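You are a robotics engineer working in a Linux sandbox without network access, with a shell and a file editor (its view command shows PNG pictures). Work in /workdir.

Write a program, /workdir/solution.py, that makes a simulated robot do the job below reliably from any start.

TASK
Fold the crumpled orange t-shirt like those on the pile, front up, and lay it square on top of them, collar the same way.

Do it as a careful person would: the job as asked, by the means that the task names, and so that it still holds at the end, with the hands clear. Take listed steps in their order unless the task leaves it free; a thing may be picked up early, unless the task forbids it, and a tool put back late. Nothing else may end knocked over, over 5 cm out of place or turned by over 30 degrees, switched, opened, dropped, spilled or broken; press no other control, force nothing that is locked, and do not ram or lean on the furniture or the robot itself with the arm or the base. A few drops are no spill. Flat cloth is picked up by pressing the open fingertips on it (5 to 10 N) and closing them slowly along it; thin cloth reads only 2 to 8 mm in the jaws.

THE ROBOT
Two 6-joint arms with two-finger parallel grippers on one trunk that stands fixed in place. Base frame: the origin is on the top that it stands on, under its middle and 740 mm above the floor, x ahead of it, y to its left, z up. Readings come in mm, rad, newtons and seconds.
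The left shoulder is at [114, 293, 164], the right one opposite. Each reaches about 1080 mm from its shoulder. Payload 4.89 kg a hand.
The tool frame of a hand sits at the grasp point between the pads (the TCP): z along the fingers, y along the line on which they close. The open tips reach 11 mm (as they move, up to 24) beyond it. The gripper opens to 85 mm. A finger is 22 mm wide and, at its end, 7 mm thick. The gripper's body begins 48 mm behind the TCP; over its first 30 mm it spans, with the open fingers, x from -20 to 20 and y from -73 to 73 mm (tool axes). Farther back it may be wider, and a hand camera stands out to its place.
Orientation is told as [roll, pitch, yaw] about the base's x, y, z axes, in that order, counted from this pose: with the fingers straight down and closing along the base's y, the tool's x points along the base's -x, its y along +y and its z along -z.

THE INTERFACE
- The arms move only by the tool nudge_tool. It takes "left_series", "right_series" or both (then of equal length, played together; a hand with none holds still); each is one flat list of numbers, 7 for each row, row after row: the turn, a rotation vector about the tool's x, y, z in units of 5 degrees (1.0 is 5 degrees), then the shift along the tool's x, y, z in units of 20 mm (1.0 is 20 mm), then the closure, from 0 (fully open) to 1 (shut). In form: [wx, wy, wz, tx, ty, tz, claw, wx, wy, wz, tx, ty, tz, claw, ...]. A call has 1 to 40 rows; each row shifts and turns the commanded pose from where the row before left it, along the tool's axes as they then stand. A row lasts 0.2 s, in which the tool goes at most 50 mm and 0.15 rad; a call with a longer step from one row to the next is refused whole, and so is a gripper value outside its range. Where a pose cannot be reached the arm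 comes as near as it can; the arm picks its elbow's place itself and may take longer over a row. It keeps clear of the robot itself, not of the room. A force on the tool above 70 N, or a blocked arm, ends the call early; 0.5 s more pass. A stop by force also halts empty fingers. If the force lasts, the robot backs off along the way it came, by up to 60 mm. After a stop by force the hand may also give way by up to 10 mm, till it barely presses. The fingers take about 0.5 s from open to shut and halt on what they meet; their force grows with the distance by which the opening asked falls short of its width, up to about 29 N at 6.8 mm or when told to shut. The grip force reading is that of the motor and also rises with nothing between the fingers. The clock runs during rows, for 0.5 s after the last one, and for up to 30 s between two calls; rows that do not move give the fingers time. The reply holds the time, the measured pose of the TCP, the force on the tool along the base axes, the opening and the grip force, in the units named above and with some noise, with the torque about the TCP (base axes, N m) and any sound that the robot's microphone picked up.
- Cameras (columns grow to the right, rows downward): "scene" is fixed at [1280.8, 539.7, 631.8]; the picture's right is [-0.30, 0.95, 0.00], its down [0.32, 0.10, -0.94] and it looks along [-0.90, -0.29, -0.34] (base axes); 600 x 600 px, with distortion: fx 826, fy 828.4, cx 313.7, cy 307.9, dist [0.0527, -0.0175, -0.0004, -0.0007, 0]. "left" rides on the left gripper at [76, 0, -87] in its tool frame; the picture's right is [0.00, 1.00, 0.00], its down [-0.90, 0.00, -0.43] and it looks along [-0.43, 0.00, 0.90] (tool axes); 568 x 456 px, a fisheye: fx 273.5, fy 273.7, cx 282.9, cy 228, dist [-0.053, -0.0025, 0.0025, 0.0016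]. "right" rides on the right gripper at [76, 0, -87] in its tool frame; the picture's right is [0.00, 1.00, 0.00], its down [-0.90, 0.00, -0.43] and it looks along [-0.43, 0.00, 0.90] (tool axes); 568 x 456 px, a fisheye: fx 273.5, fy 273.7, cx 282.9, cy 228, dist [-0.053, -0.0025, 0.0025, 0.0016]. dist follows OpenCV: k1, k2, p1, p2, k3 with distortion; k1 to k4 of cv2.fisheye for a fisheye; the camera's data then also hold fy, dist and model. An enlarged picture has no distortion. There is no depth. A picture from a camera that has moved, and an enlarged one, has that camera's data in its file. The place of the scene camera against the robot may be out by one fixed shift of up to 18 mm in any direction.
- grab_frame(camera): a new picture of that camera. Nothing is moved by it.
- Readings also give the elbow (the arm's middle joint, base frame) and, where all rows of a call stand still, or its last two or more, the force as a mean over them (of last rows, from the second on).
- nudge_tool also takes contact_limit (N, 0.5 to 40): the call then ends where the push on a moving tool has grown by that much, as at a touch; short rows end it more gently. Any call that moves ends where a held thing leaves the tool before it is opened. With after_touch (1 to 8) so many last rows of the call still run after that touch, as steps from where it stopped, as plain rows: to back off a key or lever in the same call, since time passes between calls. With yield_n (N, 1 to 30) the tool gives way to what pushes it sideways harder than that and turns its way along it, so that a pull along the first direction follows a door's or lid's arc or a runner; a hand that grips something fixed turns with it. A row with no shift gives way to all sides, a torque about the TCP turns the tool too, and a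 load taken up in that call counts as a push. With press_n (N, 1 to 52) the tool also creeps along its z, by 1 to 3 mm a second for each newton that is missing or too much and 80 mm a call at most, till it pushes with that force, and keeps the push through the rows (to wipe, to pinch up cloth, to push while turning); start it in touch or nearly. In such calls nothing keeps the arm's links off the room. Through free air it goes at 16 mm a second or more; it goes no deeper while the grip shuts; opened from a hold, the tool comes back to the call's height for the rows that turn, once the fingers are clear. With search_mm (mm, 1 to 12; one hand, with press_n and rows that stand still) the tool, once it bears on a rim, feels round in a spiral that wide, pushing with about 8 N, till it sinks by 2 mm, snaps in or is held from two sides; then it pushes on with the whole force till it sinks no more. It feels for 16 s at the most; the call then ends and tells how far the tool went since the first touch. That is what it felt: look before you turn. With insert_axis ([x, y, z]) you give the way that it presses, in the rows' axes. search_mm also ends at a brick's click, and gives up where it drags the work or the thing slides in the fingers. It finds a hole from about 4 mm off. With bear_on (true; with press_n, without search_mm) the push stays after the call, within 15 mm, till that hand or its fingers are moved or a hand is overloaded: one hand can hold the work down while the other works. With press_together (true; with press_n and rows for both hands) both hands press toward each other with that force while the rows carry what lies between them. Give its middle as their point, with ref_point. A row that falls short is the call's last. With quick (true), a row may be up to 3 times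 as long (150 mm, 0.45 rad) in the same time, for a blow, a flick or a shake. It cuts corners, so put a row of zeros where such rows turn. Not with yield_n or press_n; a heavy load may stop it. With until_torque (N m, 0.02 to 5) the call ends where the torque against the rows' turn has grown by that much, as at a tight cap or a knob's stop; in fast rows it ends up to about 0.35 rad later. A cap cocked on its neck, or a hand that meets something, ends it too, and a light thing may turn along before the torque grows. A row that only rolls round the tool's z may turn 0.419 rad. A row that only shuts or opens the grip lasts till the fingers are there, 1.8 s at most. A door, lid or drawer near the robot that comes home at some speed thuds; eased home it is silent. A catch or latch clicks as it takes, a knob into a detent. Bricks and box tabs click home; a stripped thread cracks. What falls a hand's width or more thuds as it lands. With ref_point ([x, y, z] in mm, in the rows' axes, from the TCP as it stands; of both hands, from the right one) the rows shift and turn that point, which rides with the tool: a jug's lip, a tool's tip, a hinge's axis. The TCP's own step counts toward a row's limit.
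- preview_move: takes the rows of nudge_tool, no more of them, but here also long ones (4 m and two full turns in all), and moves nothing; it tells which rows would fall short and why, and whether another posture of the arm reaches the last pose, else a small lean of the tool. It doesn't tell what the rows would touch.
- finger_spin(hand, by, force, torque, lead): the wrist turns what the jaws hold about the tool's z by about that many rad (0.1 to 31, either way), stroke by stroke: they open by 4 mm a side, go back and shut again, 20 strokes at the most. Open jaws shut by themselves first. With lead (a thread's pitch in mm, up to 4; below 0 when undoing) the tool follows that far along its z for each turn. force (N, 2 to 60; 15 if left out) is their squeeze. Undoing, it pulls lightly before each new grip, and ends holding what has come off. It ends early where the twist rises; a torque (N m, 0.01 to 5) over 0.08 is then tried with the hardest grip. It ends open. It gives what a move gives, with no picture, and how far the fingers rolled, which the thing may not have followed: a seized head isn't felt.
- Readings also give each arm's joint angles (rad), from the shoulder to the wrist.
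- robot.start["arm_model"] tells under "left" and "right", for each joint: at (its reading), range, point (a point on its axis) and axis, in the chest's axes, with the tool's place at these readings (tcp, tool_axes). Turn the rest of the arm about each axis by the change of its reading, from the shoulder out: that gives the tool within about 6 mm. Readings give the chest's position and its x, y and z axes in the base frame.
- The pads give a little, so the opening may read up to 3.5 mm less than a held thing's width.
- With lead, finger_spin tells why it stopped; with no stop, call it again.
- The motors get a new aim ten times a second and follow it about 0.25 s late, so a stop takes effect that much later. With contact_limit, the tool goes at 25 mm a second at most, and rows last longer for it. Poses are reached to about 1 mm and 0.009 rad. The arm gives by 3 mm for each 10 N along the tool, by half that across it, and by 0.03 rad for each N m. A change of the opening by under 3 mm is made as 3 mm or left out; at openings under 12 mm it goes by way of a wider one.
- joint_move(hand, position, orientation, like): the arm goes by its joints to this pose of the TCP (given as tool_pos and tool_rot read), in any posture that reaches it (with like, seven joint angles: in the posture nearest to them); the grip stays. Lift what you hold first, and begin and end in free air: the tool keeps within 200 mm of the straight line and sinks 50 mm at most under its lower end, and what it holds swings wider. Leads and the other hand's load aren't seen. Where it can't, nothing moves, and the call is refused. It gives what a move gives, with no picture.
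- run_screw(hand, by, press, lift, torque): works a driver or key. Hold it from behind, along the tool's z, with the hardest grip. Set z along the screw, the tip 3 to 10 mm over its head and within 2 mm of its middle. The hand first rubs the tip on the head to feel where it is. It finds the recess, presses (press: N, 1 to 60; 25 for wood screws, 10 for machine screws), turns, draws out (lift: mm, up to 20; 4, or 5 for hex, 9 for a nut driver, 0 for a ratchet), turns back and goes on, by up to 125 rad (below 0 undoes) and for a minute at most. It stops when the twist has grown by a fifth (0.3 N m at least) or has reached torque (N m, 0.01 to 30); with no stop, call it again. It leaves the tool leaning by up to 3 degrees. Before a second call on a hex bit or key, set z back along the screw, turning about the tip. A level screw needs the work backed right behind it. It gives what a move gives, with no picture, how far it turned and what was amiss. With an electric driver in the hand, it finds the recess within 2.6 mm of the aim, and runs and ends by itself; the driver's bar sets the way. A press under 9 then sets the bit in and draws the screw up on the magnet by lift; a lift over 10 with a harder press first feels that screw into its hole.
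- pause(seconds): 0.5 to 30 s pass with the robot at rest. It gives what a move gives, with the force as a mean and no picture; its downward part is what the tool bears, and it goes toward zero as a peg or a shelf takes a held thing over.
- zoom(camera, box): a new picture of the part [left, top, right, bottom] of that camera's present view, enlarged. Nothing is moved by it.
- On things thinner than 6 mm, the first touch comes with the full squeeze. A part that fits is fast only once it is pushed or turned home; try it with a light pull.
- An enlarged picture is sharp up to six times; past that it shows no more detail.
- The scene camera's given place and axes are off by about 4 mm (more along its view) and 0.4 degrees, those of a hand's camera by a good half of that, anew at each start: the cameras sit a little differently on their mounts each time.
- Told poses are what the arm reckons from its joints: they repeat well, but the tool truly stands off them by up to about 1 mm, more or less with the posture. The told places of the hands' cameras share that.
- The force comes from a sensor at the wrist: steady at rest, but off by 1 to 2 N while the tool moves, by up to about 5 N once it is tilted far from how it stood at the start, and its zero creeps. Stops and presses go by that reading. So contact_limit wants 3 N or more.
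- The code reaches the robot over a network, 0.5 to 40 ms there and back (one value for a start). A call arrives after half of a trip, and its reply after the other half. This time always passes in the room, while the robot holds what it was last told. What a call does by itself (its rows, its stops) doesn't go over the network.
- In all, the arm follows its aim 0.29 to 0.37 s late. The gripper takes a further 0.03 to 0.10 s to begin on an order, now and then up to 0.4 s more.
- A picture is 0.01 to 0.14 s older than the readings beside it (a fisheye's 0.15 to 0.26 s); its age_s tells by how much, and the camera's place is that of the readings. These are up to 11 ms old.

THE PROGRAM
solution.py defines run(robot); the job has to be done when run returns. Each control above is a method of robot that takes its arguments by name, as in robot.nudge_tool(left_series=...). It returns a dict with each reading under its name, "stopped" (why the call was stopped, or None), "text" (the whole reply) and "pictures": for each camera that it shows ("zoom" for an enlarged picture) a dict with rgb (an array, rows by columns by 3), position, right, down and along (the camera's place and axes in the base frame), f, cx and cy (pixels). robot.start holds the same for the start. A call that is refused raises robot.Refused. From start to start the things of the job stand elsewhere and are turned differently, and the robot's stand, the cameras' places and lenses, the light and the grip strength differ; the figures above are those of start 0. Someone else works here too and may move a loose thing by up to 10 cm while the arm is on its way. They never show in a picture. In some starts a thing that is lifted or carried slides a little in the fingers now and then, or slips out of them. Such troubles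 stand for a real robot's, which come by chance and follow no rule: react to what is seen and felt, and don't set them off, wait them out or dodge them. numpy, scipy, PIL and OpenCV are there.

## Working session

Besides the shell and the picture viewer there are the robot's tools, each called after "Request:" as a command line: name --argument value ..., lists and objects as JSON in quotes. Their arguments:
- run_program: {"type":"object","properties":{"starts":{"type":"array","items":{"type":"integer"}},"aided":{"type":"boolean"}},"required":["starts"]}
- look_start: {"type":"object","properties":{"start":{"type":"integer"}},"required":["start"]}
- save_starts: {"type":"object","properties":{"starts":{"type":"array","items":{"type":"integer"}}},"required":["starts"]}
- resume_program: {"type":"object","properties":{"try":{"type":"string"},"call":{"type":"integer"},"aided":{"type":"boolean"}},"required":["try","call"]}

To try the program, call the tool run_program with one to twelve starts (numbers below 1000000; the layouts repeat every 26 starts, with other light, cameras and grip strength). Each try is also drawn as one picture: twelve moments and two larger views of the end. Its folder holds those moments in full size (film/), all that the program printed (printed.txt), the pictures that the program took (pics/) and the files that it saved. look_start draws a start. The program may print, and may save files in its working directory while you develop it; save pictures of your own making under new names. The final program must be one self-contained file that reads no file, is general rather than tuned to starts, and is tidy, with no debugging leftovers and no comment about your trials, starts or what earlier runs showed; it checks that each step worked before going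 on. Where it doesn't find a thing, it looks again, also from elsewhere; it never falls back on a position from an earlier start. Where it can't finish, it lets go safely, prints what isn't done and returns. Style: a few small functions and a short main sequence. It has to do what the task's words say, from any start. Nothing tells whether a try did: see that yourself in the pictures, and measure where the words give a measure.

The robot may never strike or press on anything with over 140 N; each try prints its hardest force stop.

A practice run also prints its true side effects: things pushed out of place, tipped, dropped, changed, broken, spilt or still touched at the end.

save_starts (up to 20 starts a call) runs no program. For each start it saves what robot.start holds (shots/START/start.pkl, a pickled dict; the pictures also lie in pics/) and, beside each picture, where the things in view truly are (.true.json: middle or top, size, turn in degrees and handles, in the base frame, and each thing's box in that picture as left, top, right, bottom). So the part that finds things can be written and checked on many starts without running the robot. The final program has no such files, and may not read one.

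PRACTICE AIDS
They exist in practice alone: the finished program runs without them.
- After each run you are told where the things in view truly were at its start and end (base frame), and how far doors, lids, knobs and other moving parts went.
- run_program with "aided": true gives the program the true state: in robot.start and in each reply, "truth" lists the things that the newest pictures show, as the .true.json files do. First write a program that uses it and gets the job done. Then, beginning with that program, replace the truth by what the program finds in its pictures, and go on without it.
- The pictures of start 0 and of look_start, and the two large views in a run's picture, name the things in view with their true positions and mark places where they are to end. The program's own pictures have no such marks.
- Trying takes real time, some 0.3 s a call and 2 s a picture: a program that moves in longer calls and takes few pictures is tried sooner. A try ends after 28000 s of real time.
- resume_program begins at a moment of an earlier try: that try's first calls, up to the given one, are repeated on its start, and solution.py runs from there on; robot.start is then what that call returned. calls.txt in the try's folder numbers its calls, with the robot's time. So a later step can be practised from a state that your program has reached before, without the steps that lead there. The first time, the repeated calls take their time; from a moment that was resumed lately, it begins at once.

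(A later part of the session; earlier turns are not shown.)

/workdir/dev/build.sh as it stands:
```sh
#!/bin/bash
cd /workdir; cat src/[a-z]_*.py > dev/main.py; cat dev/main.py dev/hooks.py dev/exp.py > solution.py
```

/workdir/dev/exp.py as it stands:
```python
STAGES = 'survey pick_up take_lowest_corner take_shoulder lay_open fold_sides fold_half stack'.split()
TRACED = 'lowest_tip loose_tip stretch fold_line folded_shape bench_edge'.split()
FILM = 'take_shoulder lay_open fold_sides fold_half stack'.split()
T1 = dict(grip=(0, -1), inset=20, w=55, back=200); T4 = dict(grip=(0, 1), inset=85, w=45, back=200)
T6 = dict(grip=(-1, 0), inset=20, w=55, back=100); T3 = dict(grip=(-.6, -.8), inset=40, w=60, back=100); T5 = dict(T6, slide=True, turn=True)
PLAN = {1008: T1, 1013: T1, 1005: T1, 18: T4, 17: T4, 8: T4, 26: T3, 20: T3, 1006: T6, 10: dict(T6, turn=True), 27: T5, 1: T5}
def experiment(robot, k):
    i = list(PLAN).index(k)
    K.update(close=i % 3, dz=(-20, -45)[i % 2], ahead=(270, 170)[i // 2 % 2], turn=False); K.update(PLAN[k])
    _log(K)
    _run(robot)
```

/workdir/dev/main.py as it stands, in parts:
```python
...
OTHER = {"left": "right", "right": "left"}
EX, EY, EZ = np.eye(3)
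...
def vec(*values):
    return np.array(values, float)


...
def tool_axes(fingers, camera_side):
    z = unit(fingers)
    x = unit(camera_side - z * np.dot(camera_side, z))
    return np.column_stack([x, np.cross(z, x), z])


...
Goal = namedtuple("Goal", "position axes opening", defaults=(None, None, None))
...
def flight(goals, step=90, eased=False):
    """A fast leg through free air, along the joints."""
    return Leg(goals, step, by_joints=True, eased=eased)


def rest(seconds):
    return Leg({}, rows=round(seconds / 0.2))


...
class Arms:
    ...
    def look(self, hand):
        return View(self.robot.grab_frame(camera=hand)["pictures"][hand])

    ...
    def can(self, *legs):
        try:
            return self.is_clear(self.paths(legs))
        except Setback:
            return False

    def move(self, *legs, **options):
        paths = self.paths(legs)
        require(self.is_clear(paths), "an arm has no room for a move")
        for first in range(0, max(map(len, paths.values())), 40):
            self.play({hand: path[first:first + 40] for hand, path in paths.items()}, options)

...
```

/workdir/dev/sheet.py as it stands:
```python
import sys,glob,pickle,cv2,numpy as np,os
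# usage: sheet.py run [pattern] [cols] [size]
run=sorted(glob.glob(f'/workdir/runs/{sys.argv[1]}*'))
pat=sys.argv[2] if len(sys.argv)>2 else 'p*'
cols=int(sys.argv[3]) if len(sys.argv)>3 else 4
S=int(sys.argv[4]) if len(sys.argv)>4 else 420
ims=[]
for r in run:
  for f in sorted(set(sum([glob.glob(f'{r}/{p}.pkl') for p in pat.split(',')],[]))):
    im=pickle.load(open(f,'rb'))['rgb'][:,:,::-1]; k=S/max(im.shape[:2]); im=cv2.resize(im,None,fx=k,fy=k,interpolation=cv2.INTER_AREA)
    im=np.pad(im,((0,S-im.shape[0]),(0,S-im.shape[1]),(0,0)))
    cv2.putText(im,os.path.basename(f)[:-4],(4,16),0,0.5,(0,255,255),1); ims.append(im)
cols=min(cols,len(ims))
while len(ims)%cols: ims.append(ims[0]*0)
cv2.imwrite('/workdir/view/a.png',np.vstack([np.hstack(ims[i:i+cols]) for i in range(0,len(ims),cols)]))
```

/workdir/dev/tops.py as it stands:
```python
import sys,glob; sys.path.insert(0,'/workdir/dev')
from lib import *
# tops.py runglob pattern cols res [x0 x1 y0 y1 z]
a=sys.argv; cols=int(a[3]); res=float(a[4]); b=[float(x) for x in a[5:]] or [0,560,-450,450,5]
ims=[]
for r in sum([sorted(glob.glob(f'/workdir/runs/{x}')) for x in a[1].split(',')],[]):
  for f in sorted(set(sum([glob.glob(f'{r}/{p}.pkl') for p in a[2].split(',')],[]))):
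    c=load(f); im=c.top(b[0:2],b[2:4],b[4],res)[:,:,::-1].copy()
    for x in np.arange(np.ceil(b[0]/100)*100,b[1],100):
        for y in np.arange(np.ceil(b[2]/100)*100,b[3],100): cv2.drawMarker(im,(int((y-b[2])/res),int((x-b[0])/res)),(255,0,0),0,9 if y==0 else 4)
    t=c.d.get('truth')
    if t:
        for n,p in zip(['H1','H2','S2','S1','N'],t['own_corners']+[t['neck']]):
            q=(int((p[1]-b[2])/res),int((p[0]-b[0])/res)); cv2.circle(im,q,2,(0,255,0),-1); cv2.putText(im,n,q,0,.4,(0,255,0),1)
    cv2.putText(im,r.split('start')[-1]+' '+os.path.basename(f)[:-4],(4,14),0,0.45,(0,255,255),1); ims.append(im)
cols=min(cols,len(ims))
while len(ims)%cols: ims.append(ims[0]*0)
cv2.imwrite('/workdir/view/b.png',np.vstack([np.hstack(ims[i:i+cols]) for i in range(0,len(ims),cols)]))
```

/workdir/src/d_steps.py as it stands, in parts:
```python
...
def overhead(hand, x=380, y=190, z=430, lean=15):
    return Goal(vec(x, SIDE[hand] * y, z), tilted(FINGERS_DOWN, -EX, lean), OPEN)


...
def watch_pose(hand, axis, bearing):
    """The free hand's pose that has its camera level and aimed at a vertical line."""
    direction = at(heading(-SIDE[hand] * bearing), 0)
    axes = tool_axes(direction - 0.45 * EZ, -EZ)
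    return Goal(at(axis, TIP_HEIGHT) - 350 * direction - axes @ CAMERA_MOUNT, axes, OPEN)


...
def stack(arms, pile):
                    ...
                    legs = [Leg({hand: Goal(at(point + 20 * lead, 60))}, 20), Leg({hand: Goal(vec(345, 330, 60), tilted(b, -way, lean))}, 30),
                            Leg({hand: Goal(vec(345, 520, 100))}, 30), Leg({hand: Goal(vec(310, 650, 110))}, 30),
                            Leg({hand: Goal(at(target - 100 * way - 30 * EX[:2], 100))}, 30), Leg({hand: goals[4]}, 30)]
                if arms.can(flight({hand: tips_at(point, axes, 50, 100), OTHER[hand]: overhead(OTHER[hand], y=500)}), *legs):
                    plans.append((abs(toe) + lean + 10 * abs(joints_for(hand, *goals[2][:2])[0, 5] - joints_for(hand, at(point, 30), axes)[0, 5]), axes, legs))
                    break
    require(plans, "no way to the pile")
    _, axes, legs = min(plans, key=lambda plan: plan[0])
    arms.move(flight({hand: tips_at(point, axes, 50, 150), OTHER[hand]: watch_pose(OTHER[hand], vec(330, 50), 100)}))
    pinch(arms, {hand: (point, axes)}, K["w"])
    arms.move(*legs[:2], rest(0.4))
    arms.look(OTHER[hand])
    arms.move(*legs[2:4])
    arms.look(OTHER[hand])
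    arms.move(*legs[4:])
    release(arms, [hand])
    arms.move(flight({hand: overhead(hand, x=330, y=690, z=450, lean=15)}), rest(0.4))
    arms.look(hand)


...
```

```bash
cd /workdir && python - <<'E'
s=open('src/d_steps.py').read()
s=s.replace('''OTHER[hand]: watch_pose(OTHER[hand], vec(330, 50), 100)}))''','''OTHER[hand]: overhead(OTHER[hand], y=500)}))''')
s=s.replace('''    arms.move(*legs[:2], rest(0.4))
    arms.look(OTHER[hand])
    arms.move(*legs[2:4])
    arms.look(OTHER[hand])
''','''    arms.move(*legs[:2], rest(0.4))
    view = flight({OTHER[hand]: Goal(vec(400, -330, 330), tool_axes(vec(-0.2, 1, 0), EZ))})
    if arms.can(view):
        arms.move(view, rest(0.2))
    arms.look(OTHER[hand])
    arms.move(*legs[2:4])
    arms.look(OTHER[hand])
''')
s=s.replace('overhead(hand, x=330, y=690, z=450, lean=15)','overhead(hand, x=400, y=700, z=420, lean=25)')
open('src/d_steps.py','w').write(s)
E
sed -i 's/ahead=(270, 170)\[i \/\/ 2 % 2\]/ahead=270/' dev/exp.py
dev/build.sh; python dev/fake.py 1008 1013 1005 18 17 8 26 20 1006 10 27 1  | sed 's/array//g;s/np.float64//g'; tail -22 /tmp/f_start1008/log.txt
```

```text
1008 465 stack END 130.6
1013 410 stack END 130.0
1005 465 stack END 129.6
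18 410 stack END 125.0
17 465 stack END 124.4
8 410 stack END 123.8
26 410 stack END 130.4   !! a place is out of reach   !! a place is out of reach
20 465 stack END 130.4   !! a place is out of reach   !! a place is out of reach
1006 410 stack END 125.0   !! a place is out of reach   !! a place is out of reach
10 465 stack END 128.4   !! a place is out of reach   !! a place is out of reach
27 465 stack END 124.4
1 465 stack END 124.2
  #67 p27 scene
  #68 p28 left
  #69 p29 right
  folded_shape -> Rectangle(centre=([ 309.6, -120.4]), collar=([-0., -1.]), length=361.7, width=282.9)
  #70 mv10 t=103.2 r=3 L[311  40 170] F[0. 0. 0.] w50.0 R[ 380 -500  430] F[0. 0. 0.] w85.0  
  #71 p30 scene
  #72 mv5 t=104.8 r=3 L[311  40  24] F[0. 0. 0.] w55.0  
  #73 mv6 t=106.6 r=3 L[311  40  25] F[0. 0. 0.] w4  
  #74 mv14 t=110.0 r=3 L[ 309 -160  430] F[0. 0. 0.] w4  
  #75 p31 scene
  #76 mv7 t=112.0 r=3 R[ 400 -330  330] F[0. 0. 0.] w85.0  
  #77 p32 right
  #78 mv40 t=120.6 r=3 L[ 72 747 439] F[0. 0. 0.] w4  
  #79 p33 scene
  #80 mv7 t=122.6 r=3 L[ 12 723 430] F[0. 0. 0.] w4  
  #81 p34 right
  #82 mv17 t=126.6 r=3 L[422 731  80] F[0. 0. 0.] w4  
  #83 p35 scene
  #84 mv7 t=128.6 r=3 L[457 731 169] F[0. 0. 0.] w40.0  
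  #85 mv7 t=130.6 r=3 L[400 700 420] F[0. 0. 0.] w85.0  
  #86 p36 left
END 130.6
/workdir/solution.py:433: UserWarning: Gimbal lock detected. Setting third angle to zero since it is not possible to uniquely determine all angles.
  self.state = self.robot.nudge_tool(**{name: rows.ravel().tolist() for name, rows in series.items()}, **options)
```

```bash
cd /workdir && sed -i 's/vec(-0.2, 1, 0), EZ/vec(-0.2, 1, 0.15), EZ/' src/d_steps.py && dev/build.sh && python dev/fake.py 1008
```

```text
1008 465 stack END 130.8
```

Request:
run_program --starts '[1008,1013,1005,18,17,8,26,20,1006,10,27,1]' --aided true

```text
start 1008: the program ran to its end; ended at 35 s after 22 calls; force stops 0; side effects: ww tee is still touched; picture: runs/010_start1008/film.png
truly, at the start (base frame, mm): orange t-shirt middle [269.0, 92.0, 41.0], its own corners (two of the hem, then the upper outer ends) [[306.0, 89.0, 2.0], [368.0, 160.0, 2.0], [243.0, 146.0, 1.0], [380.0, -7.0, 1.0]], the middle of its top edge [259.0, 96.0, 3.0], 14% lying open
truly, at the end (base frame, mm): orange t-shirt middle [313.0, -110.0, 625.0], its own corners (two of the hem, then the upper outer ends) [[311.0, -85.0, 509.0], [231.0, -103.0, 276.0], [353.0, -83.0, 343.0], [327.0, -115.0, 1035.0]], the middle of its top edge [331.0, -64.0, 656.0], 9% lying open

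start 1013: the program ran to its end; ended at 50 s after 31 calls; force stops 0; side effects: ww tee is still touched; picture: runs/010_start1013/film.png
truly, at the start (base frame, mm): orange t-shirt middle [242.0, 87.0, 41.0], its own corners (two of the hem, then the upper outer ends) [[273.0, 66.0, 2.0], [361.0, 101.0, 2.0], [244.0, 146.0, 1.0], [294.0, -53.0, 1.0]], the middle of its top edge [235.0, 95.0, 3.0], 14% lying open
truly, at the end (base frame, mm): orange t-shirt middle [441.0, 360.0, -262.0], its own corners (two of the hem, then the upper outer ends) [[418.0, 319.0, -216.0], [402.0, 388.0, 125.0], [418.0, 370.0, -413.0], [484.0, 292.0, -582.0]], the middle of its top edge [386.0, 420.0, -520.0], 8% lying open; folded orange t-shirt middle [212.0, 724.0, 29.0], turned 91.0 degrees; folded orange t-shirt middle [194.0, 719.0, 9.0], turned 89.0 degrees

start 1005: the program ran to its end; ended at 31 s after 21 calls; force stops 0; side effects: ww tee is still touched; picture: runs/010_start1005/film.png
truly, at the start (base frame, mm): orange t-shirt middle [225.0, 95.0, 41.0], its own corners (two of the hem, then the upper outer ends) [[259.0, 79.0, 2.0], [341.0, 126.0, 2.0], [219.0, 154.0, 1.0], [296.0, -36.0, 1.0]], the middle of its top edge [217.0, 102.0, 3.0], 14% lying open
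truly, at the end (base frame, mm): orange t-shirt middle [306.0, -111.0, 626.0], its own corners (two of the hem, then the upper outer ends) [[294.0, -78.0, 511.0], [237.0, -110.0, 280.0], [342.0, -93.0, 344.0], [318.0, -117.0, 1032.0]], the middle of its top edge [334.0, -60.0, 658.0], 8% lying open

start 18: the program ran to its end; ended at 55 s after 32 calls; force stops 0; side effects: ww tee is still touched; picture: runs/010_start18/film.png
truly, at the start (base frame, mm): orange t-shirt middle [210.0, 135.0, 41.0], its own corners (two of the hem, then the upper outer ends) [[241.0, 114.0, 2.0], [330.0, 145.0, 2.0], [214.0, 194.0, 1.0], [258.0, -7.0, 1.0]], the middle of its top edge [204.0, 143.0, 3.0], 14% lying open; folded orange t-shirt middle [212.0, 724.0, 29.0], turned 91.0 degrees; folded orange t-shirt middle [194.0, 719.0, 9.0], turned 89.0 degrees
truly, at the end (base frame, mm): orange t-shirt middle [430.0, 346.0, -292.0], its own corners (two of the hem, then the upper outer ends) [[387.0, 410.0, -251.0], [412.0, 384.0, 133.0], [405.0, 421.0, -422.0], [435.0, 248.0, -616.0]], the middle of its top edge [515.0, 321.0, -548.0], 8% lying open; folded orange t-shirt middle [212.0, 724.0, 29.0], turned 91.0 degrees; folded orange t-shirt middle [194.0, 719.0, 9.0], turned 89.0 degrees

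start 17: the program ran to its end; ended at 50 s after 27 calls; force stops 0; side effects: ww tee is still touched; picture: runs/010_start17/film.png
truly, at the start (base frame, mm): orange t-shirt middle [225.0, 95.0, 41.0], its own corners (two of the hem, then the upper outer ends) [[259.0, 79.0, 2.0], [341.0, 126.0, 2.0], [219.0, 154.0, 1.0], [296.0, -36.0, 1.0]], the middle of its top edge [217.0, 102.0, 3.0], 14% lying open
truly, at the end (base frame, mm): orange t-shirt middle [406.0, -40.0, 137.0], its own corners (two of the hem, then the upper outer ends) [[393.0, 59.0, 25.0], [475.0, 367.0, 246.0], [189.0, 90.0, 1.0], [440.0, -415.0, 250.0]], the middle of its top edge [346.0, -257.0, 2.0], 35% lying open; folded orange t-shirt middle [261.0, 674.0, 29.0], turned 91.0 degrees; folded orange t-shirt middle [244.0, 669.0, 9.0], turned 89.0 degrees

start 8: the program ran to its end; ended at 36 s after 21 calls; force stops 0; side effects: ww tee is still touched; picture: runs/010_start8/film.png
truly, at the start (base frame, mm): orange t-shirt middle [185.0, 113.0, 41.0], its own corners (two of the hem, then the upper outer ends) [[220.0, 103.0, 2.0], [295.0, 160.0, 2.0], [170.0, 171.0, 1.0], [274.0, -7.0, 1.0]], the middle of its top edge [176.0, 119.0, 3.0], 14% lying open; folded orange t-shirt middle [211.0, 724.0, 29.0], turned 91.0 degrees
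truly, at the end (base frame, mm): orange t-shirt middle [307.0, -109.0, 624.0], its own corners (two of the hem, then the upper outer ends) [[307.0, -79.0, 508.0], [235.0, -106.0, 277.0], [338.0, -97.0, 341.0], [322.0, -111.0, 1031.0]], the middle of its top edge [335.0, -70.0, 655.0], 9% lying open

start 26: the program ran to its end; ended at 35 s after 22 calls; force stops 0; side effects: ww tee is still touched; picture: runs/010_start26/film.png
truly, at the start (base frame, mm): orange t-shirt middle [235.0, 122.0, 41.0], its own corners (two of the hem, then the upper outer ends) [[269.0, 109.0, 2.0], [349.0, 159.0, 2.0], [225.0, 181.0, 1.0], [313.0, -5.0, 1.0]], the middle of its top edge [226.0, 129.0, 3.0], 14% lying open
truly, at the end (base frame, mm): orange t-shirt middle [311.0, -111.0, 624.0], its own corners (two of the hem, then the upper outer ends) [[322.0, -94.0, 511.0], [235.0, -126.0, 274.0], [328.0, -110.0, 342.0], [324.0, -114.0, 1033.0]], the middle of its top edge [337.0, -70.0, 656.0], 9% lying open

start 20: the program ran to its end; ended at 35 s after 21 calls; force stops 0; side effects: ww tee is still touched; picture: runs/010_start20/film.png
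truly, at the start (base frame, mm): orange t-shirt middle [269.0, 92.0, 41.0], its own corners (two of the hem, then the upper outer ends) [[306.0, 89.0, 2.0], [368.0, 160.0, 2.0], [243.0, 146.0, 1.0], [380.0, -7.0, 1.0]], the middle of its top edge [259.0, 96.0, 3.0], 14% lying open
truly, at the end (base frame, mm): orange t-shirt middle [308.0, -108.0, 622.0], its own corners (two of the hem, then the upper outer ends) [[294.0, -87.0, 504.0], [215.0, -127.0, 277.0], [342.0, -79.0, 341.0], [322.0, -111.0, 1032.0]], the middle of its top edge [319.0, -62.0, 654.0], 9% lying open

start 1006: the program ran to its end; ended at 46 s after 31 calls; force stops 0; side effects: ww tee is still touched; picture: runs/010_start1006/film.png
truly, at the start (base frame, mm): orange t-shirt middle [210.0, 135.0, 41.0], its own corners (two of the hem, then the upper outer ends) [[241.0, 114.0, 2.0], [330.0, 145.0, 2.0], [214.0, 194.0, 1.0], [258.0, -7.0, 1.0]], the middle of its top edge [204.0, 143.0, 3.0], 14% lying open; folded orange t-shirt middle [211.0, 724.0, 29.0], turned 91.0 degrees; folded orange t-shirt middle [194.0, 719.0, 9.0], turned 89.0 degrees
truly, at the end (base frame, mm): orange t-shirt middle [435.0, 368.0, -296.0], its own corners (two of the hem, then the upper outer ends) [[473.0, 451.0, -262.0], [416.0, 390.0, 150.0], [394.0, 417.0, -396.0], [509.0, 282.0, -608.0]], the middle of its top edge [511.0, 457.0, -547.0], 8% lying open; folded orange t-shirt middle [211.0, 724.0, 29.0], turned 91.0 degrees; folded orange t-shirt middle [194.0, 719.0, 9.0], turned 89.0 degrees

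start 10: the program ran to its end; ended at 151 s after 85 calls; force stops 0; side effects: none; picture: runs/010_start10/film.png
truly, at the start (base frame, mm): orange t-shirt middle [196.0, -7.0, 41.0], its own corners (two of the hem, then the upper outer ends) [[232.0, -17.0, 2.0], [306.0, 43.0, 2.0], [180.0, 50.0, 1.0], [289.0, -124.0, 1.0]], the middle of its top edge [187.0, -2.0, 3.0], 14% lying open
truly, at the end (base frame, mm): orange t-shirt middle [266.0, 647.0, 59.0], its own corners (two of the hem, then the upper outer ends) [[217.0, 471.0, 2.0], [201.0, 745.0, 61.0], [183.0, 664.0, 48.0], [195.0, 419.0, 2.0]], the middle of its top edge [199.0, 643.0, 41.0], 23% lying open; folded orange t-shirt middle [261.0, 674.0, 29.0], turned 91.0 degrees; folded orange t-shirt middle [244.0, 669.0, 9.0], turned 89.0 degrees
truly, parts that move: lunch box lid turns from 0 (shut) to 105 (open) degrees: -0 at the start, -0 to -0 on the way, -0 at the end

start 27: the program ran to its end; ended at 30 s after 21 calls; force stops 0; side effects: ww tee is still touched; picture: runs/010_start27/film.png
truly, at the start (base frame, mm): orange t-shirt middle [245.0, 21.0, 41.0], its own corners (two of the hem, then the upper outer ends) [[281.0, 12.0, 2.0], [353.0, 74.0, 2.0], [227.0, 77.0, 1.0], [342.0, -94.0, 1.0]], the middle of its top edge [236.0, 26.0, 3.0], 14% lying open
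truly, at the end (base frame, mm): orange t-shirt middle [303.0, -114.0, 628.0], its own corners (two of the hem, then the upper outer ends) [[303.0, -83.0, 516.0], [232.0, -99.0, 283.0], [360.0, -87.0, 344.0], [319.0, -116.0, 1031.0]], the middle of its top edge [326.0, -69.0, 655.0], 8% lying open

start 1: the program ran to its end; ended at 45 s after 27 calls; force stops 0; side effects: ww tee is still touched; picture: runs/010_start1/film.png
truly, at the start (base frame, mm): orange t-shirt middle [245.0, 20.0, 41.0], its own corners (two of the hem, then the upper outer ends) [[281.0, 12.0, 2.0], [353.0, 74.0, 2.0], [227.0, 77.0, 1.0], [342.0, -94.0, 1.0]], the middle of its top edge [236.0, 26.0, 3.0], 14% lying open
truly, at the end (base frame, mm): orange t-shirt middle [406.0, -45.0, 130.0], its own corners (two of the hem, then the upper outer ends) [[466.0, 55.0, 23.0], [443.0, 361.0, 215.0], [186.0, 88.0, 4.0], [438.0, -413.0, 250.0]], the middle of its top edge [348.0, -257.0, 2.0], 34% lying open; folded orange t-shirt middle [262.0, 724.0, 29.0], turned 91.0 degrees; folded orange t-shirt middle [244.0, 719.0, 9.0], turned 89.0 degrees
```

```bash
cd /workdir; for k in 1008 1005 8 26 20 27 1013 18 17 1006 1 10; do echo "-- $k"; grep -E "^\{|bench_edge|lowest_tip|stretch|!!|Error|#2[012] mv" runs/010_start$k/log.txt | cut -c1-130 | head -9 | sed 's/, .x0.*//'; done; python dev/sheet.py 010_start10 'p1[1-9]*scene*,p[23]*scene*,p3*' 6 330 ; ls -d runs/010_start10*
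```

```text
-- 1008
{'close': 0
  bench_edge -> 464.0
  lowest_tip -> [239.9 -51.8 288.3]
  lowest_tip -> [204.7 -78. 284.3]
  #20 mv5 t=33.1 r=405 L[208 -80 309] F[ 1.8 -3.2  0.7] w85.2 
  #21 mv1 t=34.5 r=419 L[208 -80 309] F[ 2.4 -3.2  1.2] w0.0 
  #22 mv1 t=35.4 r=427 L[207 -79 311] F[ 3.  -3.2  0.9] w0.0 
  !! the fingers did not catch the hanging corner
-- 1005
{'close': 2
  bench_edge -> 464.0
  lowest_tip -> [240.8 -60.9 288.2]
  lowest_tip -> [206.3 -86.4 288.2]
  #20 mv4 t=29.2 r=393 L[210 -88 313] F[ 4.7 -1.2  5.1] w85.2 
  #21 mv1 t=31.0 r=417 L[209 -88 315] F[ 4.8 -1.   5.1] w0.0 
  !! the fingers did not catch the hanging corner
-- 8
{'close': 2
  bench_edge -> 412.0
  lowest_tip -> [247.7 -50.9 288. ]
  lowest_tip -> [204.8 -82.6 284. ]
  #20 mv5 t=34.1 r=454 L[208 -84 308] F[3.6 0.3 0.7] w85.3 
  #21 mv1 t=35.5 r=469 L[208 -84 310] F[ 3.7 -0.2  1.1] w0.0 
  !! the fingers did not catch the hanging corner
-- 26
{'close': 0
  bench_edge -> 414.0
  lowest_tip -> [254.7 -59. 283.7]
  lowest_tip -> [207.2 -97.8 279.7]
  #20 mv5 t=32.6 r=392 L[210 -99 304] F[ 1.2 -0.2  0. ] w85.2 
  #21 mv1 t=33.8 r=403 L[210 -99 304] F[ 1.6 -0.5  0. ] w0.0 
  #22 mv1 t=34.7 r=411 L[210 -99 307] F[ 1.8 -0.3  0.3] w0.0 
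  !! the fingers did not catch the hanging corner
-- 20
{'close': 1
  bench_edge -> 462.0
  lowest_tip -> [224.6 -72.3 288.4]
  lowest_tip -> [197.2 -93. 288.4]
  #20 mv5 t=33.4 r=441 L[200 -94 312] F[-2.2 -0.3 -1.1] w85.2 
  #21 mv3 t=34.6 r=452 L[201 -94 321] F[-1.7 -0.8 -1.2] w0.0 
  !! the fingers did not catch the hanging corner
-- 27
{'close': 1
  bench_edge -> 462.0
  lowest_tip -> [225.3 -65.1 291.7]
  lowest_tip -> [211. -73.7 291.7]
  #20 mv4 t=28.5 r=357 L[214 -76 316] F[ 0.3  1.9 -1.4] w85.0 
  #21 mv3 t=30.3 r=379 L[214 -75 325] F[ 0.9  1.7 -1.6] w0.0 
  !! the fingers did not catch the hanging corner
-- 1013
{'close': 1
  bench_edge -> 418.0
  lowest_tip -> [ 274.7 -113.1 275.2]
  lowest_tip -> [ 251.3 -139. 271.2]
  #20 mv5 t=32.3 r=373 L[ 252 -138  294] F[ 3.  -1.5  2.9] w85.1 
  #21 mv3 t=33.5 r=385 L[ 253 -139  304] F[ 2.8 -1.5  3. ] w2.6 
  #22 mv16 t=37.5 r=447 L[301 362 622] F[ 1.4 -1.4 -0.2] w2.6 R[ 302 -363  620] F[-0.6  1.1 -0.5] w3.8 
  stretch -> 796.0
IndexError: list index out of range
-- 18
{'close': 0
  bench_edge -> 414.0
  lowest_tip -> [226.1 -59.7 288. ]
  lowest_tip -> [216.9 -65.1 288. ]
  #20 mv4 t=32.2 r=446 L[219 -67 312] F[-0.1  1.2 -0.5] w85.2 
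  #21 mv1 t=37.8 r=491 L[219 -67 312] F[ 0.1  0.8 -1.5] w2.8 
  #22 mv1 t=38.6 r=499 L[219 -67 315] F[-0.5  0.7 -1.4] w2.8 
  stretch -> 802.1
  !! the cloth is not where it should lie
-- 17
{'close': 1
  bench_edge -> 462.0
  lowest_tip -> [243.9 -93.6 283.7]
  lowest_tip -> [ 220.1 -116.1 279.7]
  #20 mv5 t=36.7 r=407 L[ 222 -116  303] F[-3.2  1.3 -0.6] w85.3 
  #21 mv3 t=38.6 r=421 L[ 223 -117  313] F[-3.1  0.8 -1.2] w1.7 
  #22 mv15 t=42.4 r=468 L[299 360 621] F[-1.  -1.8 -0.7] w1.7 R[ 301 -360  620] F[1.  0.7 0.2] w6.1 
  stretch -> 823.8
  !! the cloth is not where it should lie
-- 1006
{'close': 2
  bench_edge -> 414.0
  lowest_tip -> [225.5 -82.6 280.4]
  lowest_tip -> [205.7 -86.6 276.4]
  #20 mv4 t=27.1 r=326 L[208 -88 300] F[ 0.  -3.6 -5.5] w85.1 
  #21 mv1 t=28.8 r=350 L[209 -88 303] F[ 0.4 -3.8 -5.4] w2.0 
  #22 mv16 t=32.8 r=421 L[300 366 620] F[ 0.3 -2.2 -1. ] w2.5 R[ 299 -365  620] F[ 0.   1.2 -1.7] w3.9 
  stretch -> 815.4
  !! the cloth is not where it should lie
-- 1
{'close': 2
  bench_edge -> 466.0
  lowest_tip -> [253.9 -63.5 292.2]
  lowest_tip -> [ 205.8 -105.4 288.2]
  #20 mv5 t=32.4 r=429 L[ 208 -107  312] F[ 2.4 -1.2 -1.4] w85.0 
  #21 mv1 t=34.0 r=446 L[ 209 -106  315] F[ 2.6 -1.6 -1.7] w1.8 
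  #22 mv15 t=37.6 r=506 L[300 360 620] F[-0.1 -0.8 -0.7] w1.8 R[ 300 -360  620] F[ 0.2  1.4 -0.3] w4.5 
  stretch -> 820.6
  !! the cloth is not where it should lie
-- 10
{'close': 0
  bench_edge -> 464.0
  lowest_tip -> [262.6 -85.3 288. ]
  lowest_tip -> [ 220.6 -126.7 284. ]
  #20 mv5 t=31.5 r=409 L[ 222 -128  308] F[ 2.7  3.  -0.7] w85.2 
  #21 mv1 t=32.8 r=434 L[ 223 -128  308] F[ 2.6  2.9 -0.7] w2.4 
  #22 mv1 t=33.6 r=454 L[ 223 -126  310] F[ 2.7  3.5 -0.3] w2.4 
  stretch -> 798.3
  stretch -> 661.0
runs/010_start10
runs/010_start1005
runs/010_start1006
runs/010_start1008
runs/010_start1013
```

```bash
cd /workdir && sed -i "s|run=sorted(glob.glob(f'/workdir/runs/{sys.argv\[1\]}\*'))|run=sum([sorted(glob.glob(f'/workdir/runs/{x}')) for x in sys.argv[1].split(',')],[])|; s|cv2.putText(im,os.path.basename(f)|cv2.putText(im,r.split('start')[-1]+' '+os.path.basename(f)|" dev/sheet.py && python dev/sheet.py 010_start10 'p*scene*,p*stack' 6 330; sed -n '30,200p' runs/010_start10/log.txt | grep -v 'scene' | cut -c1-200;  python dev/tops.py 010_start10 'p*[t]_take_sh*,p*t_fold*,p*t_stack' 3 1.6
```

```text
  lowest_tip -> [ 220.6 -126.7 284. ]
  #20 mv5 t=31.5 r=409 L[ 222 -128  308] F[ 2.7  3.  -0.7] w85.2 
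  #21 mv1 t=32.8 r=434 L[ 223 -128  308] F[ 2.6  2.9 -0.7] w2.4 
  #22 mv1 t=33.6 r=454 L[ 223 -126  310] F[ 2.7  3.5 -0.3] w2.4 
  #23 mv15 t=37.3 r=521 L[299 361 620] F[-0.4 -2.9  0.2] w2.4 R[ 300 -360  619] F[-0.4  2.5 -1.6] w4.8 
  #24 mv14 t=40.3 r=542 L[299 400 618] F[-0.5 -4.8  0.2] w2.4 R[ 301 -399  619] F[-0.6  5.1 -1.2] w4.8 stopped in row 12 (right hand): the force on the tool changed by as much as was asked; the
  stretch -> 798.3
== take_shoulder
  #25 mv16 t=44.2 r=575 L[440 397 280] F[-0.1 -3.6  1.4] w2.4 R[ 438 -398  279] F[-0.4  3.8 -1. ] w4.3 
  #27 p10 left [[401, 63, 30], [436, 409, 213], [179, 91, 8], [438, -403, 250], [351, -247, 2]] 299.0
  #28 p11 right
  #29 mv5 t=46.2 r=599 L[464 366 171] F[ 0.6 -0.7  0.3] w2.4 R[ 405 -338   71] F[-1.1  0.3 -0.8] w4.3 
  #30 mv7 t=48.2 r=611 R[ 405 -338  171] F[ 0.1  0.5 -1.1] w40.1 
  #31 mv7 t=50.3 r=622 R[ 380 -130  380] F[ 0.1  0.7 -0.9] w85.2 
  #32 p12 right
  #33 mv8 t=52.8 r=637 R[264 -96  26] F[-0.2  0.  -0.7] w44.9 
  #34 mv6 t=60.2 r=687 R[263 -96  26] F[0.7 0.1 4.9] w7.7 
  take_shoulder -> right
  #35 mv12 t=63.4 r=715 L[330 276 654] F[-0.2 -0.5  0.3] w2.4 R[ 330 -275  569] F[-0.3  1.3 -1.5] w4.3 
  #37 mv19 t=67.1 r=736 L[331 327 664] F[-0.1 -3.1 -0.1] w2.4 R[ 330 -326  561] F[-0.4  2.9 -0.7] w4.3 stopped in row 16 (left hand): the force on the tool changed by as much as was asked; the 
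  stretch -> 661.0
== lay_open
  #39 mv26 t=73.0 r=779 L[186 325  75] F[-0.6 -3.5  0.9] w2.4 R[ 186 -324   75] F[1.5 5.6 0.5] w4.1 
  #41 mv7 t=75.0 r=791 L[234 309 149] F[-0.4  0.   1.8] w40.3 R[ 234 -309  149] F[1.7 1.  0.4] w40.1 
== fold_sides
  #42 mv8 t=77.3 r=792 L[380 190 429] F[-1.4 -1.   1.1] w85.2 R[ 382 -190  428] F[-0.1  1.1 -0.7] w85.2 
  #43 p16 left [[460, 326, 15], [142, 322, 2], [185, -189, 1], [514, -180, -140], [273, -332, 2]] 44.0
  #44 p17 right
  fold_line -> {'right': ([ 380.3, -298. ]), 'left': ([370.2, 290. ])}
  #45 mv9 t=80.2 r=799 L[370 291  27] F[-0.7  0.1  1.4] w44.9 R[ 379 -298   26] F[-0.3  0.1 -0.4] w44.9 
  #47 mv6 t=88.2 r=876 L[371 290  27] F[-0.4 -0.3  3.9] w4.1 R[ 381 -298   27] F[-0.1  0.3  4.5] w7.9 
  #48 mv10 t=91.0 r=905 L[328 292 568] F[-0.6 -0.7  0.1] w4.1 R[ 328 -290  567] F[-0.4  0.9 -1.6] w3.6 
  #50 mv19 t=93.8 r=922 L[329 328 568] F[-0.3 -3.8  0.3] w4.1 R[ 328 -327  568] F[-0.1  3.3 -1.4] w3.6 stopped in row 12 (left hand): the force on the tool changed by as much as was asked; the 
  stretch -> 654.8
  #52 mv26 t=99.7 r=974 L[448 327  32] F[-0.2 -5.1  1.3] w3.6 R[ 448 -327   32] F[1.2 5.4 0.1] w3.6 
  #54 mv7 t=101.8 r=987 L[490 327 114] F[-1.  -1.5  1. ] w40.3 R[ 491 -327  115] F[ 1.   2.4 -0.2] w40.1 
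== fold_half
  #55 mv8 t=104.1 r=988 L[381 190 431] F[-0.9 -0.8  0.4] w85.2 R[ 380 -189  429] F[ 0.8  0.5 -1.4] w85.2 
  #56 p22 left [[371, 318, 2], [269, 294, 1], [388, -233, 1], [229, -194, 5], [346, -350, 2]] 25.0
  #57 p23 right
  folded_shape -> Rectangle(centre=([321. , -20.9]), collar=([0., 1.]), length=664.2, width=252.3)
  #58 mv9 t=106.9 r=997 L[235  11  28] F[-0.3 -0.5  4.3] w45.1 R[428   7  29] F[0.1 0.7 1.5] w45.6 
  #60 mv6 t=110.3 r=1027 L[236  10  30] F[-1.2 -0.1  6.2] w4.3 R[430   8  30] F[0.8 0.8 7.6] w6.7 
  #61 mv14 t=113.8 r=1061 L[ 233 -261  369] F[-0.2 -0.7  0.7] w4.3 R[ 426 -262  370] F[-0.1  0.9 -1.4] w6.5 
  #63 mv16 t=118.5 r=1098 L[126  96 393] F[-0.2 -1.5  0.1] w4.3 R[126 -96 390] F[ 0.9  2.3 -0.9] w5.3 
  #65 mv14 t=122.0 r=1133 L[460  98  38] F[-0.3 -1.5  1.4] w4.3 R[462 -97  41] F[0.1 2.6 0.8] w5.3 
  #67 mv7 t=124.1 r=1148 L[492 118 125] F[ 0.2 -2.   0.9] w40.3 R[ 494 -118  127] F[1.3 2.  0. ] w40.3 
== stack
  #68 mv8 t=126.4 r=1149 L[382 190 430] F[ 0.  -1.5  0.8] w84.7 R[ 380 -191  430] F[ 0.5  0.8 -0.7] w84.7 
  #69 p28 left [[196, -165, 2], [213, 54, 3], [223, 4, 1], [188, -32, 1], [106, -26, 2]] 49.0
  #70 p29 right
  folded_shape -> Rectangle(centre=([283., -29.]), collar=([-1., 0.]), length=366.0, width=326.0)
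  !! a place is out of reach
  !! a place is out of reach
  #71 mv4 t=128.2 r=1154 L[282 113 171] F[-0.1 -0.4  1.5] w49.7 R[ 379 -500  429] F[ 0.3  0.8 -0.4] w84.7 
  #72 mv5 t=129.9 r=1161 L[283 110  28] F[-0.8 -0.6  9.7] w57.1 
  #73 mv6 t=133.3 r=1205 L[285 111  32] F[ 0.5 -5.1 18.8] w7.9 
  #74 mv12 t=136.4 r=1238 L[282  10 360] F[ 0.3 -0.3  0. ] w6.7 
  #76 mv8 t=138.7 r=1256 R[ 401 -331  330] F[0.7 5.1 1.1] w84.7 
  #77 p31 right
  #78 mv22 t=143.8 r=1293 L[270 470 368] F[-0.6  0.1  0.4] w6.7 
  #80 p33 right
  #81 mv15 t=147.5 r=1329 L[264 817  80] F[ 1.  -2.7  1.5] w6.7 
  #83 mv7 t=149.6 r=1346 L[264 852 170] F[ 1.  -1.5  0.9] w39.6 
  #84 mv6 t=151.4 r=1347 L[399 700 420] F[-1.1 -1.3  1.3] w85.2 
  #85 p35 left [[217, 471, 2], [201, 745, 61], [183, 664, 48], [195, 419, 2], [199, 643, 41]] 104.0
END 151.4
```

View /workdir/view/a.png

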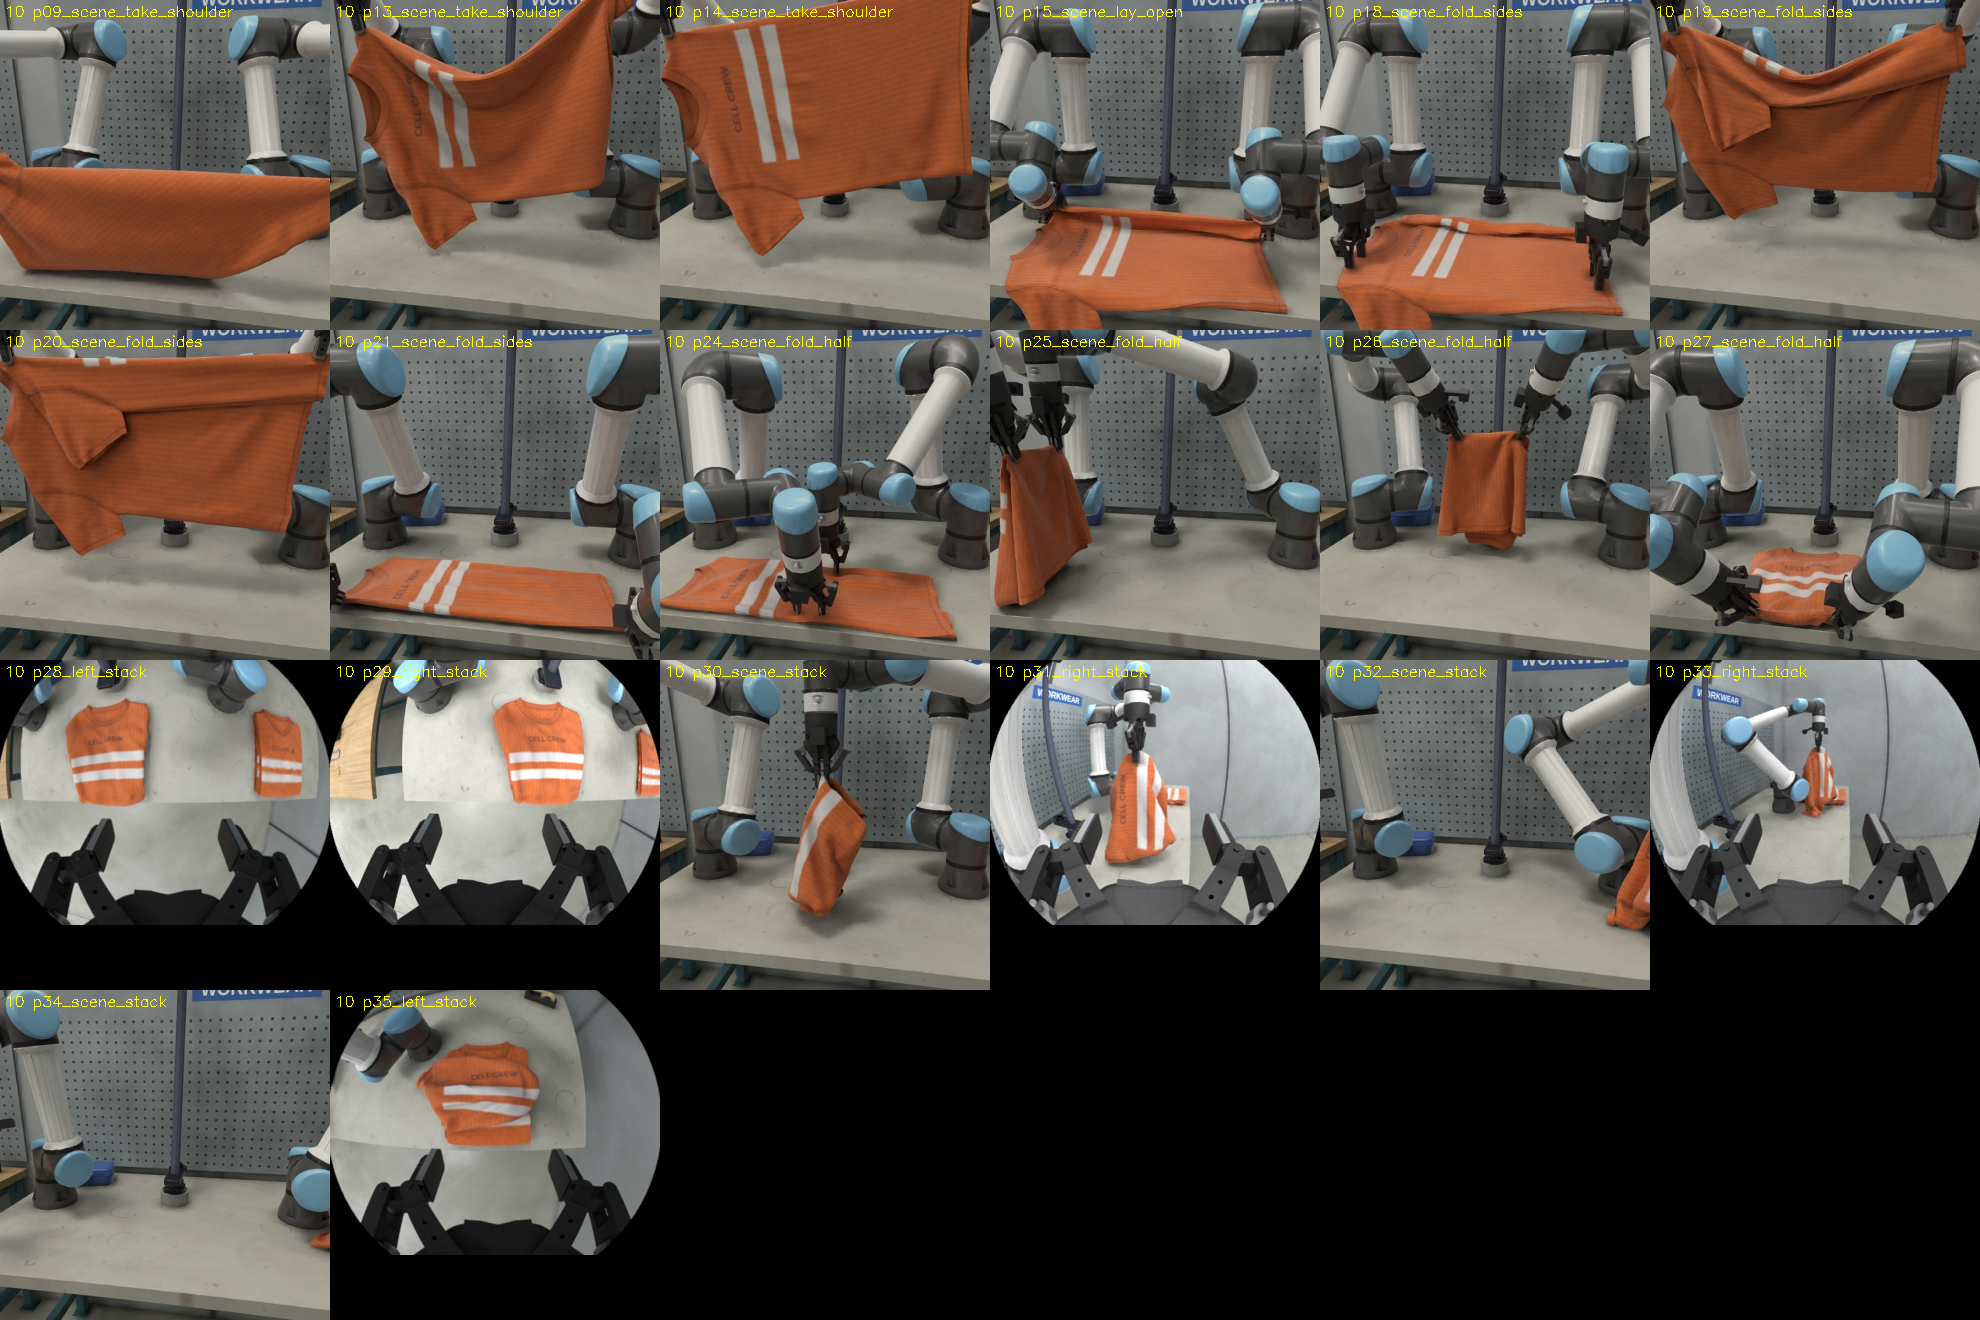

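View /workdir/view/b.png

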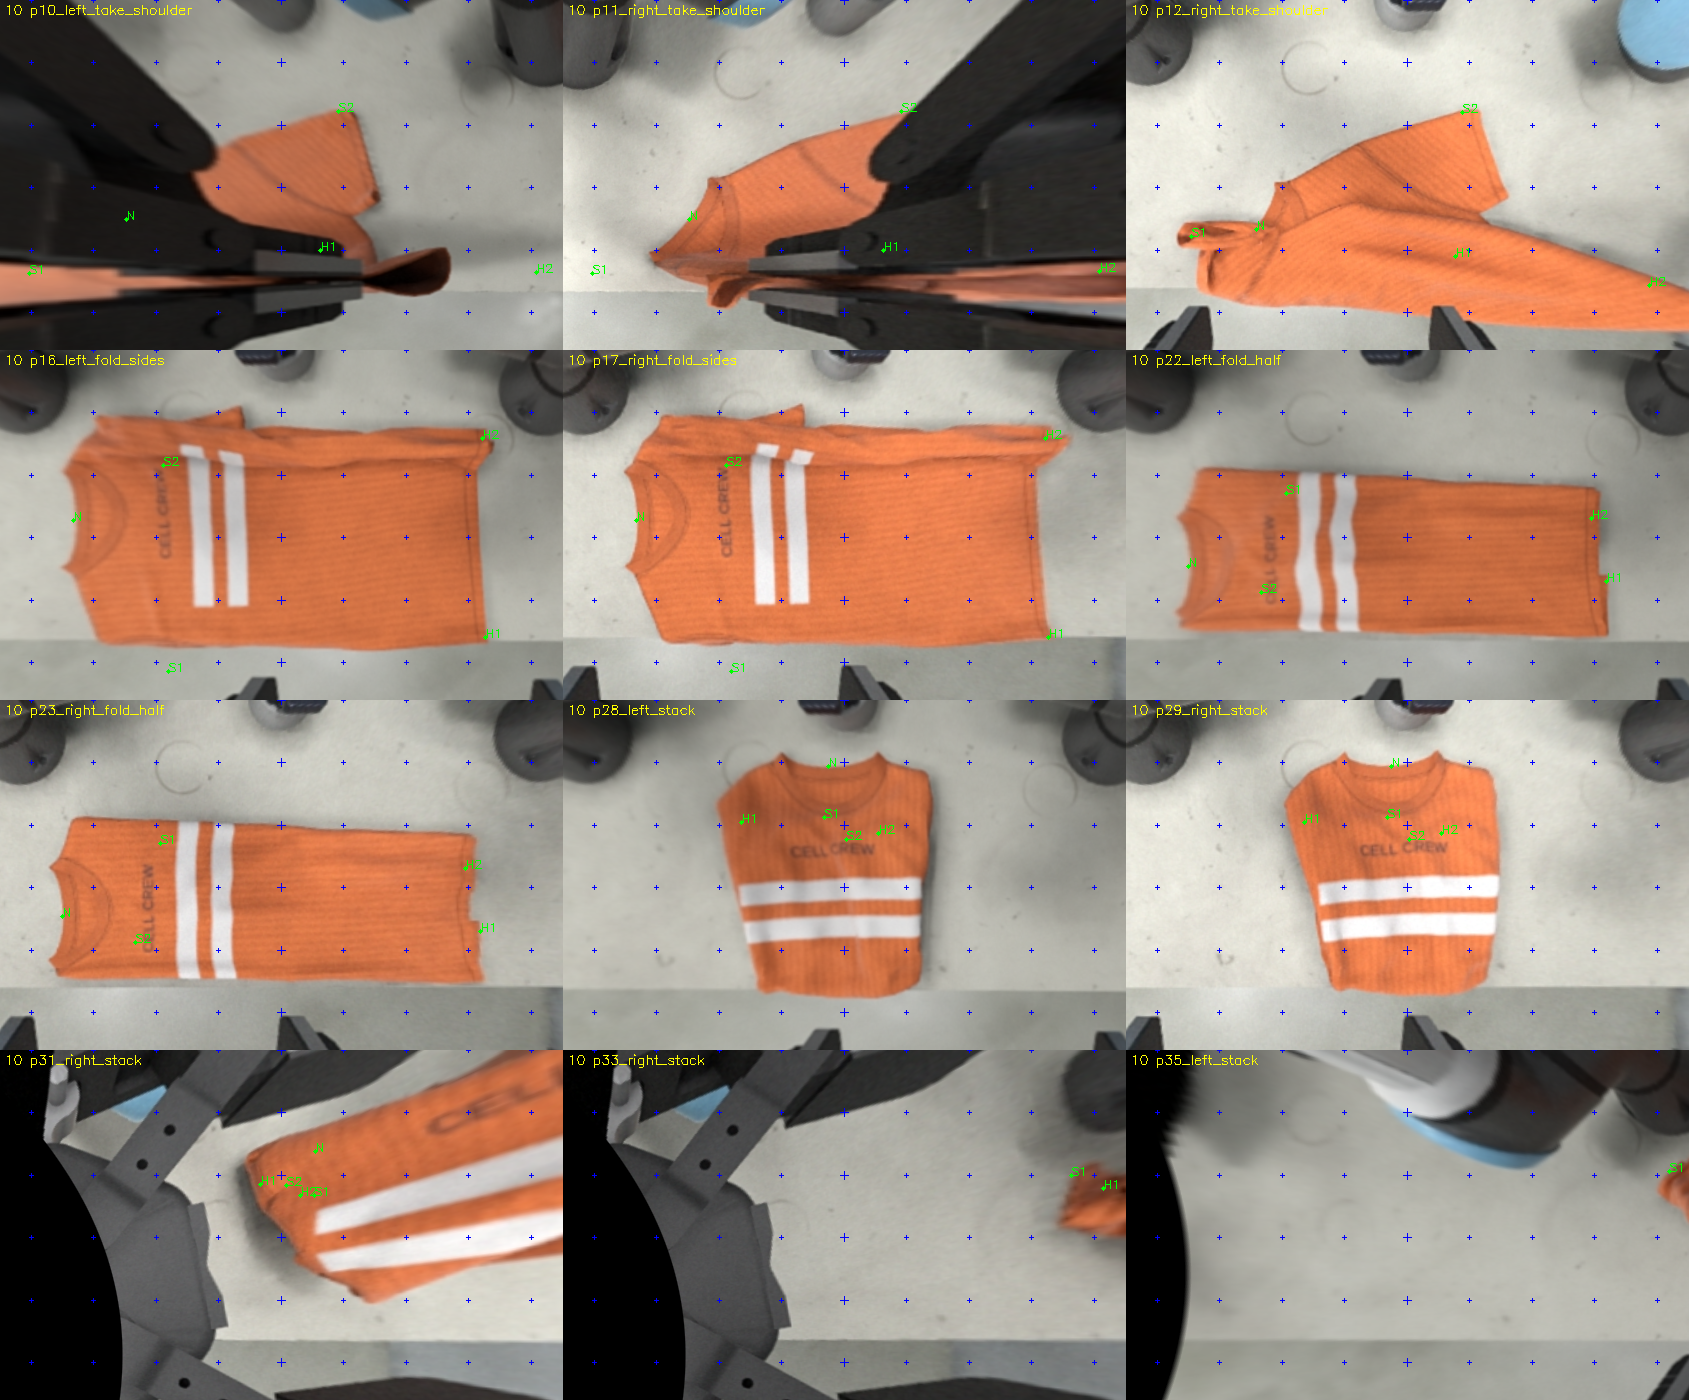

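```bash
cd /workdir && python dev/sheet.py 010_start10 'p21*,p25*,p26*,p27*,p30*,p31*' 3 600; python dev/tops.py 010_start10 'p16*,p17*' 1 0.7 80 500 -400 400 4
```

```text
(no output)
```

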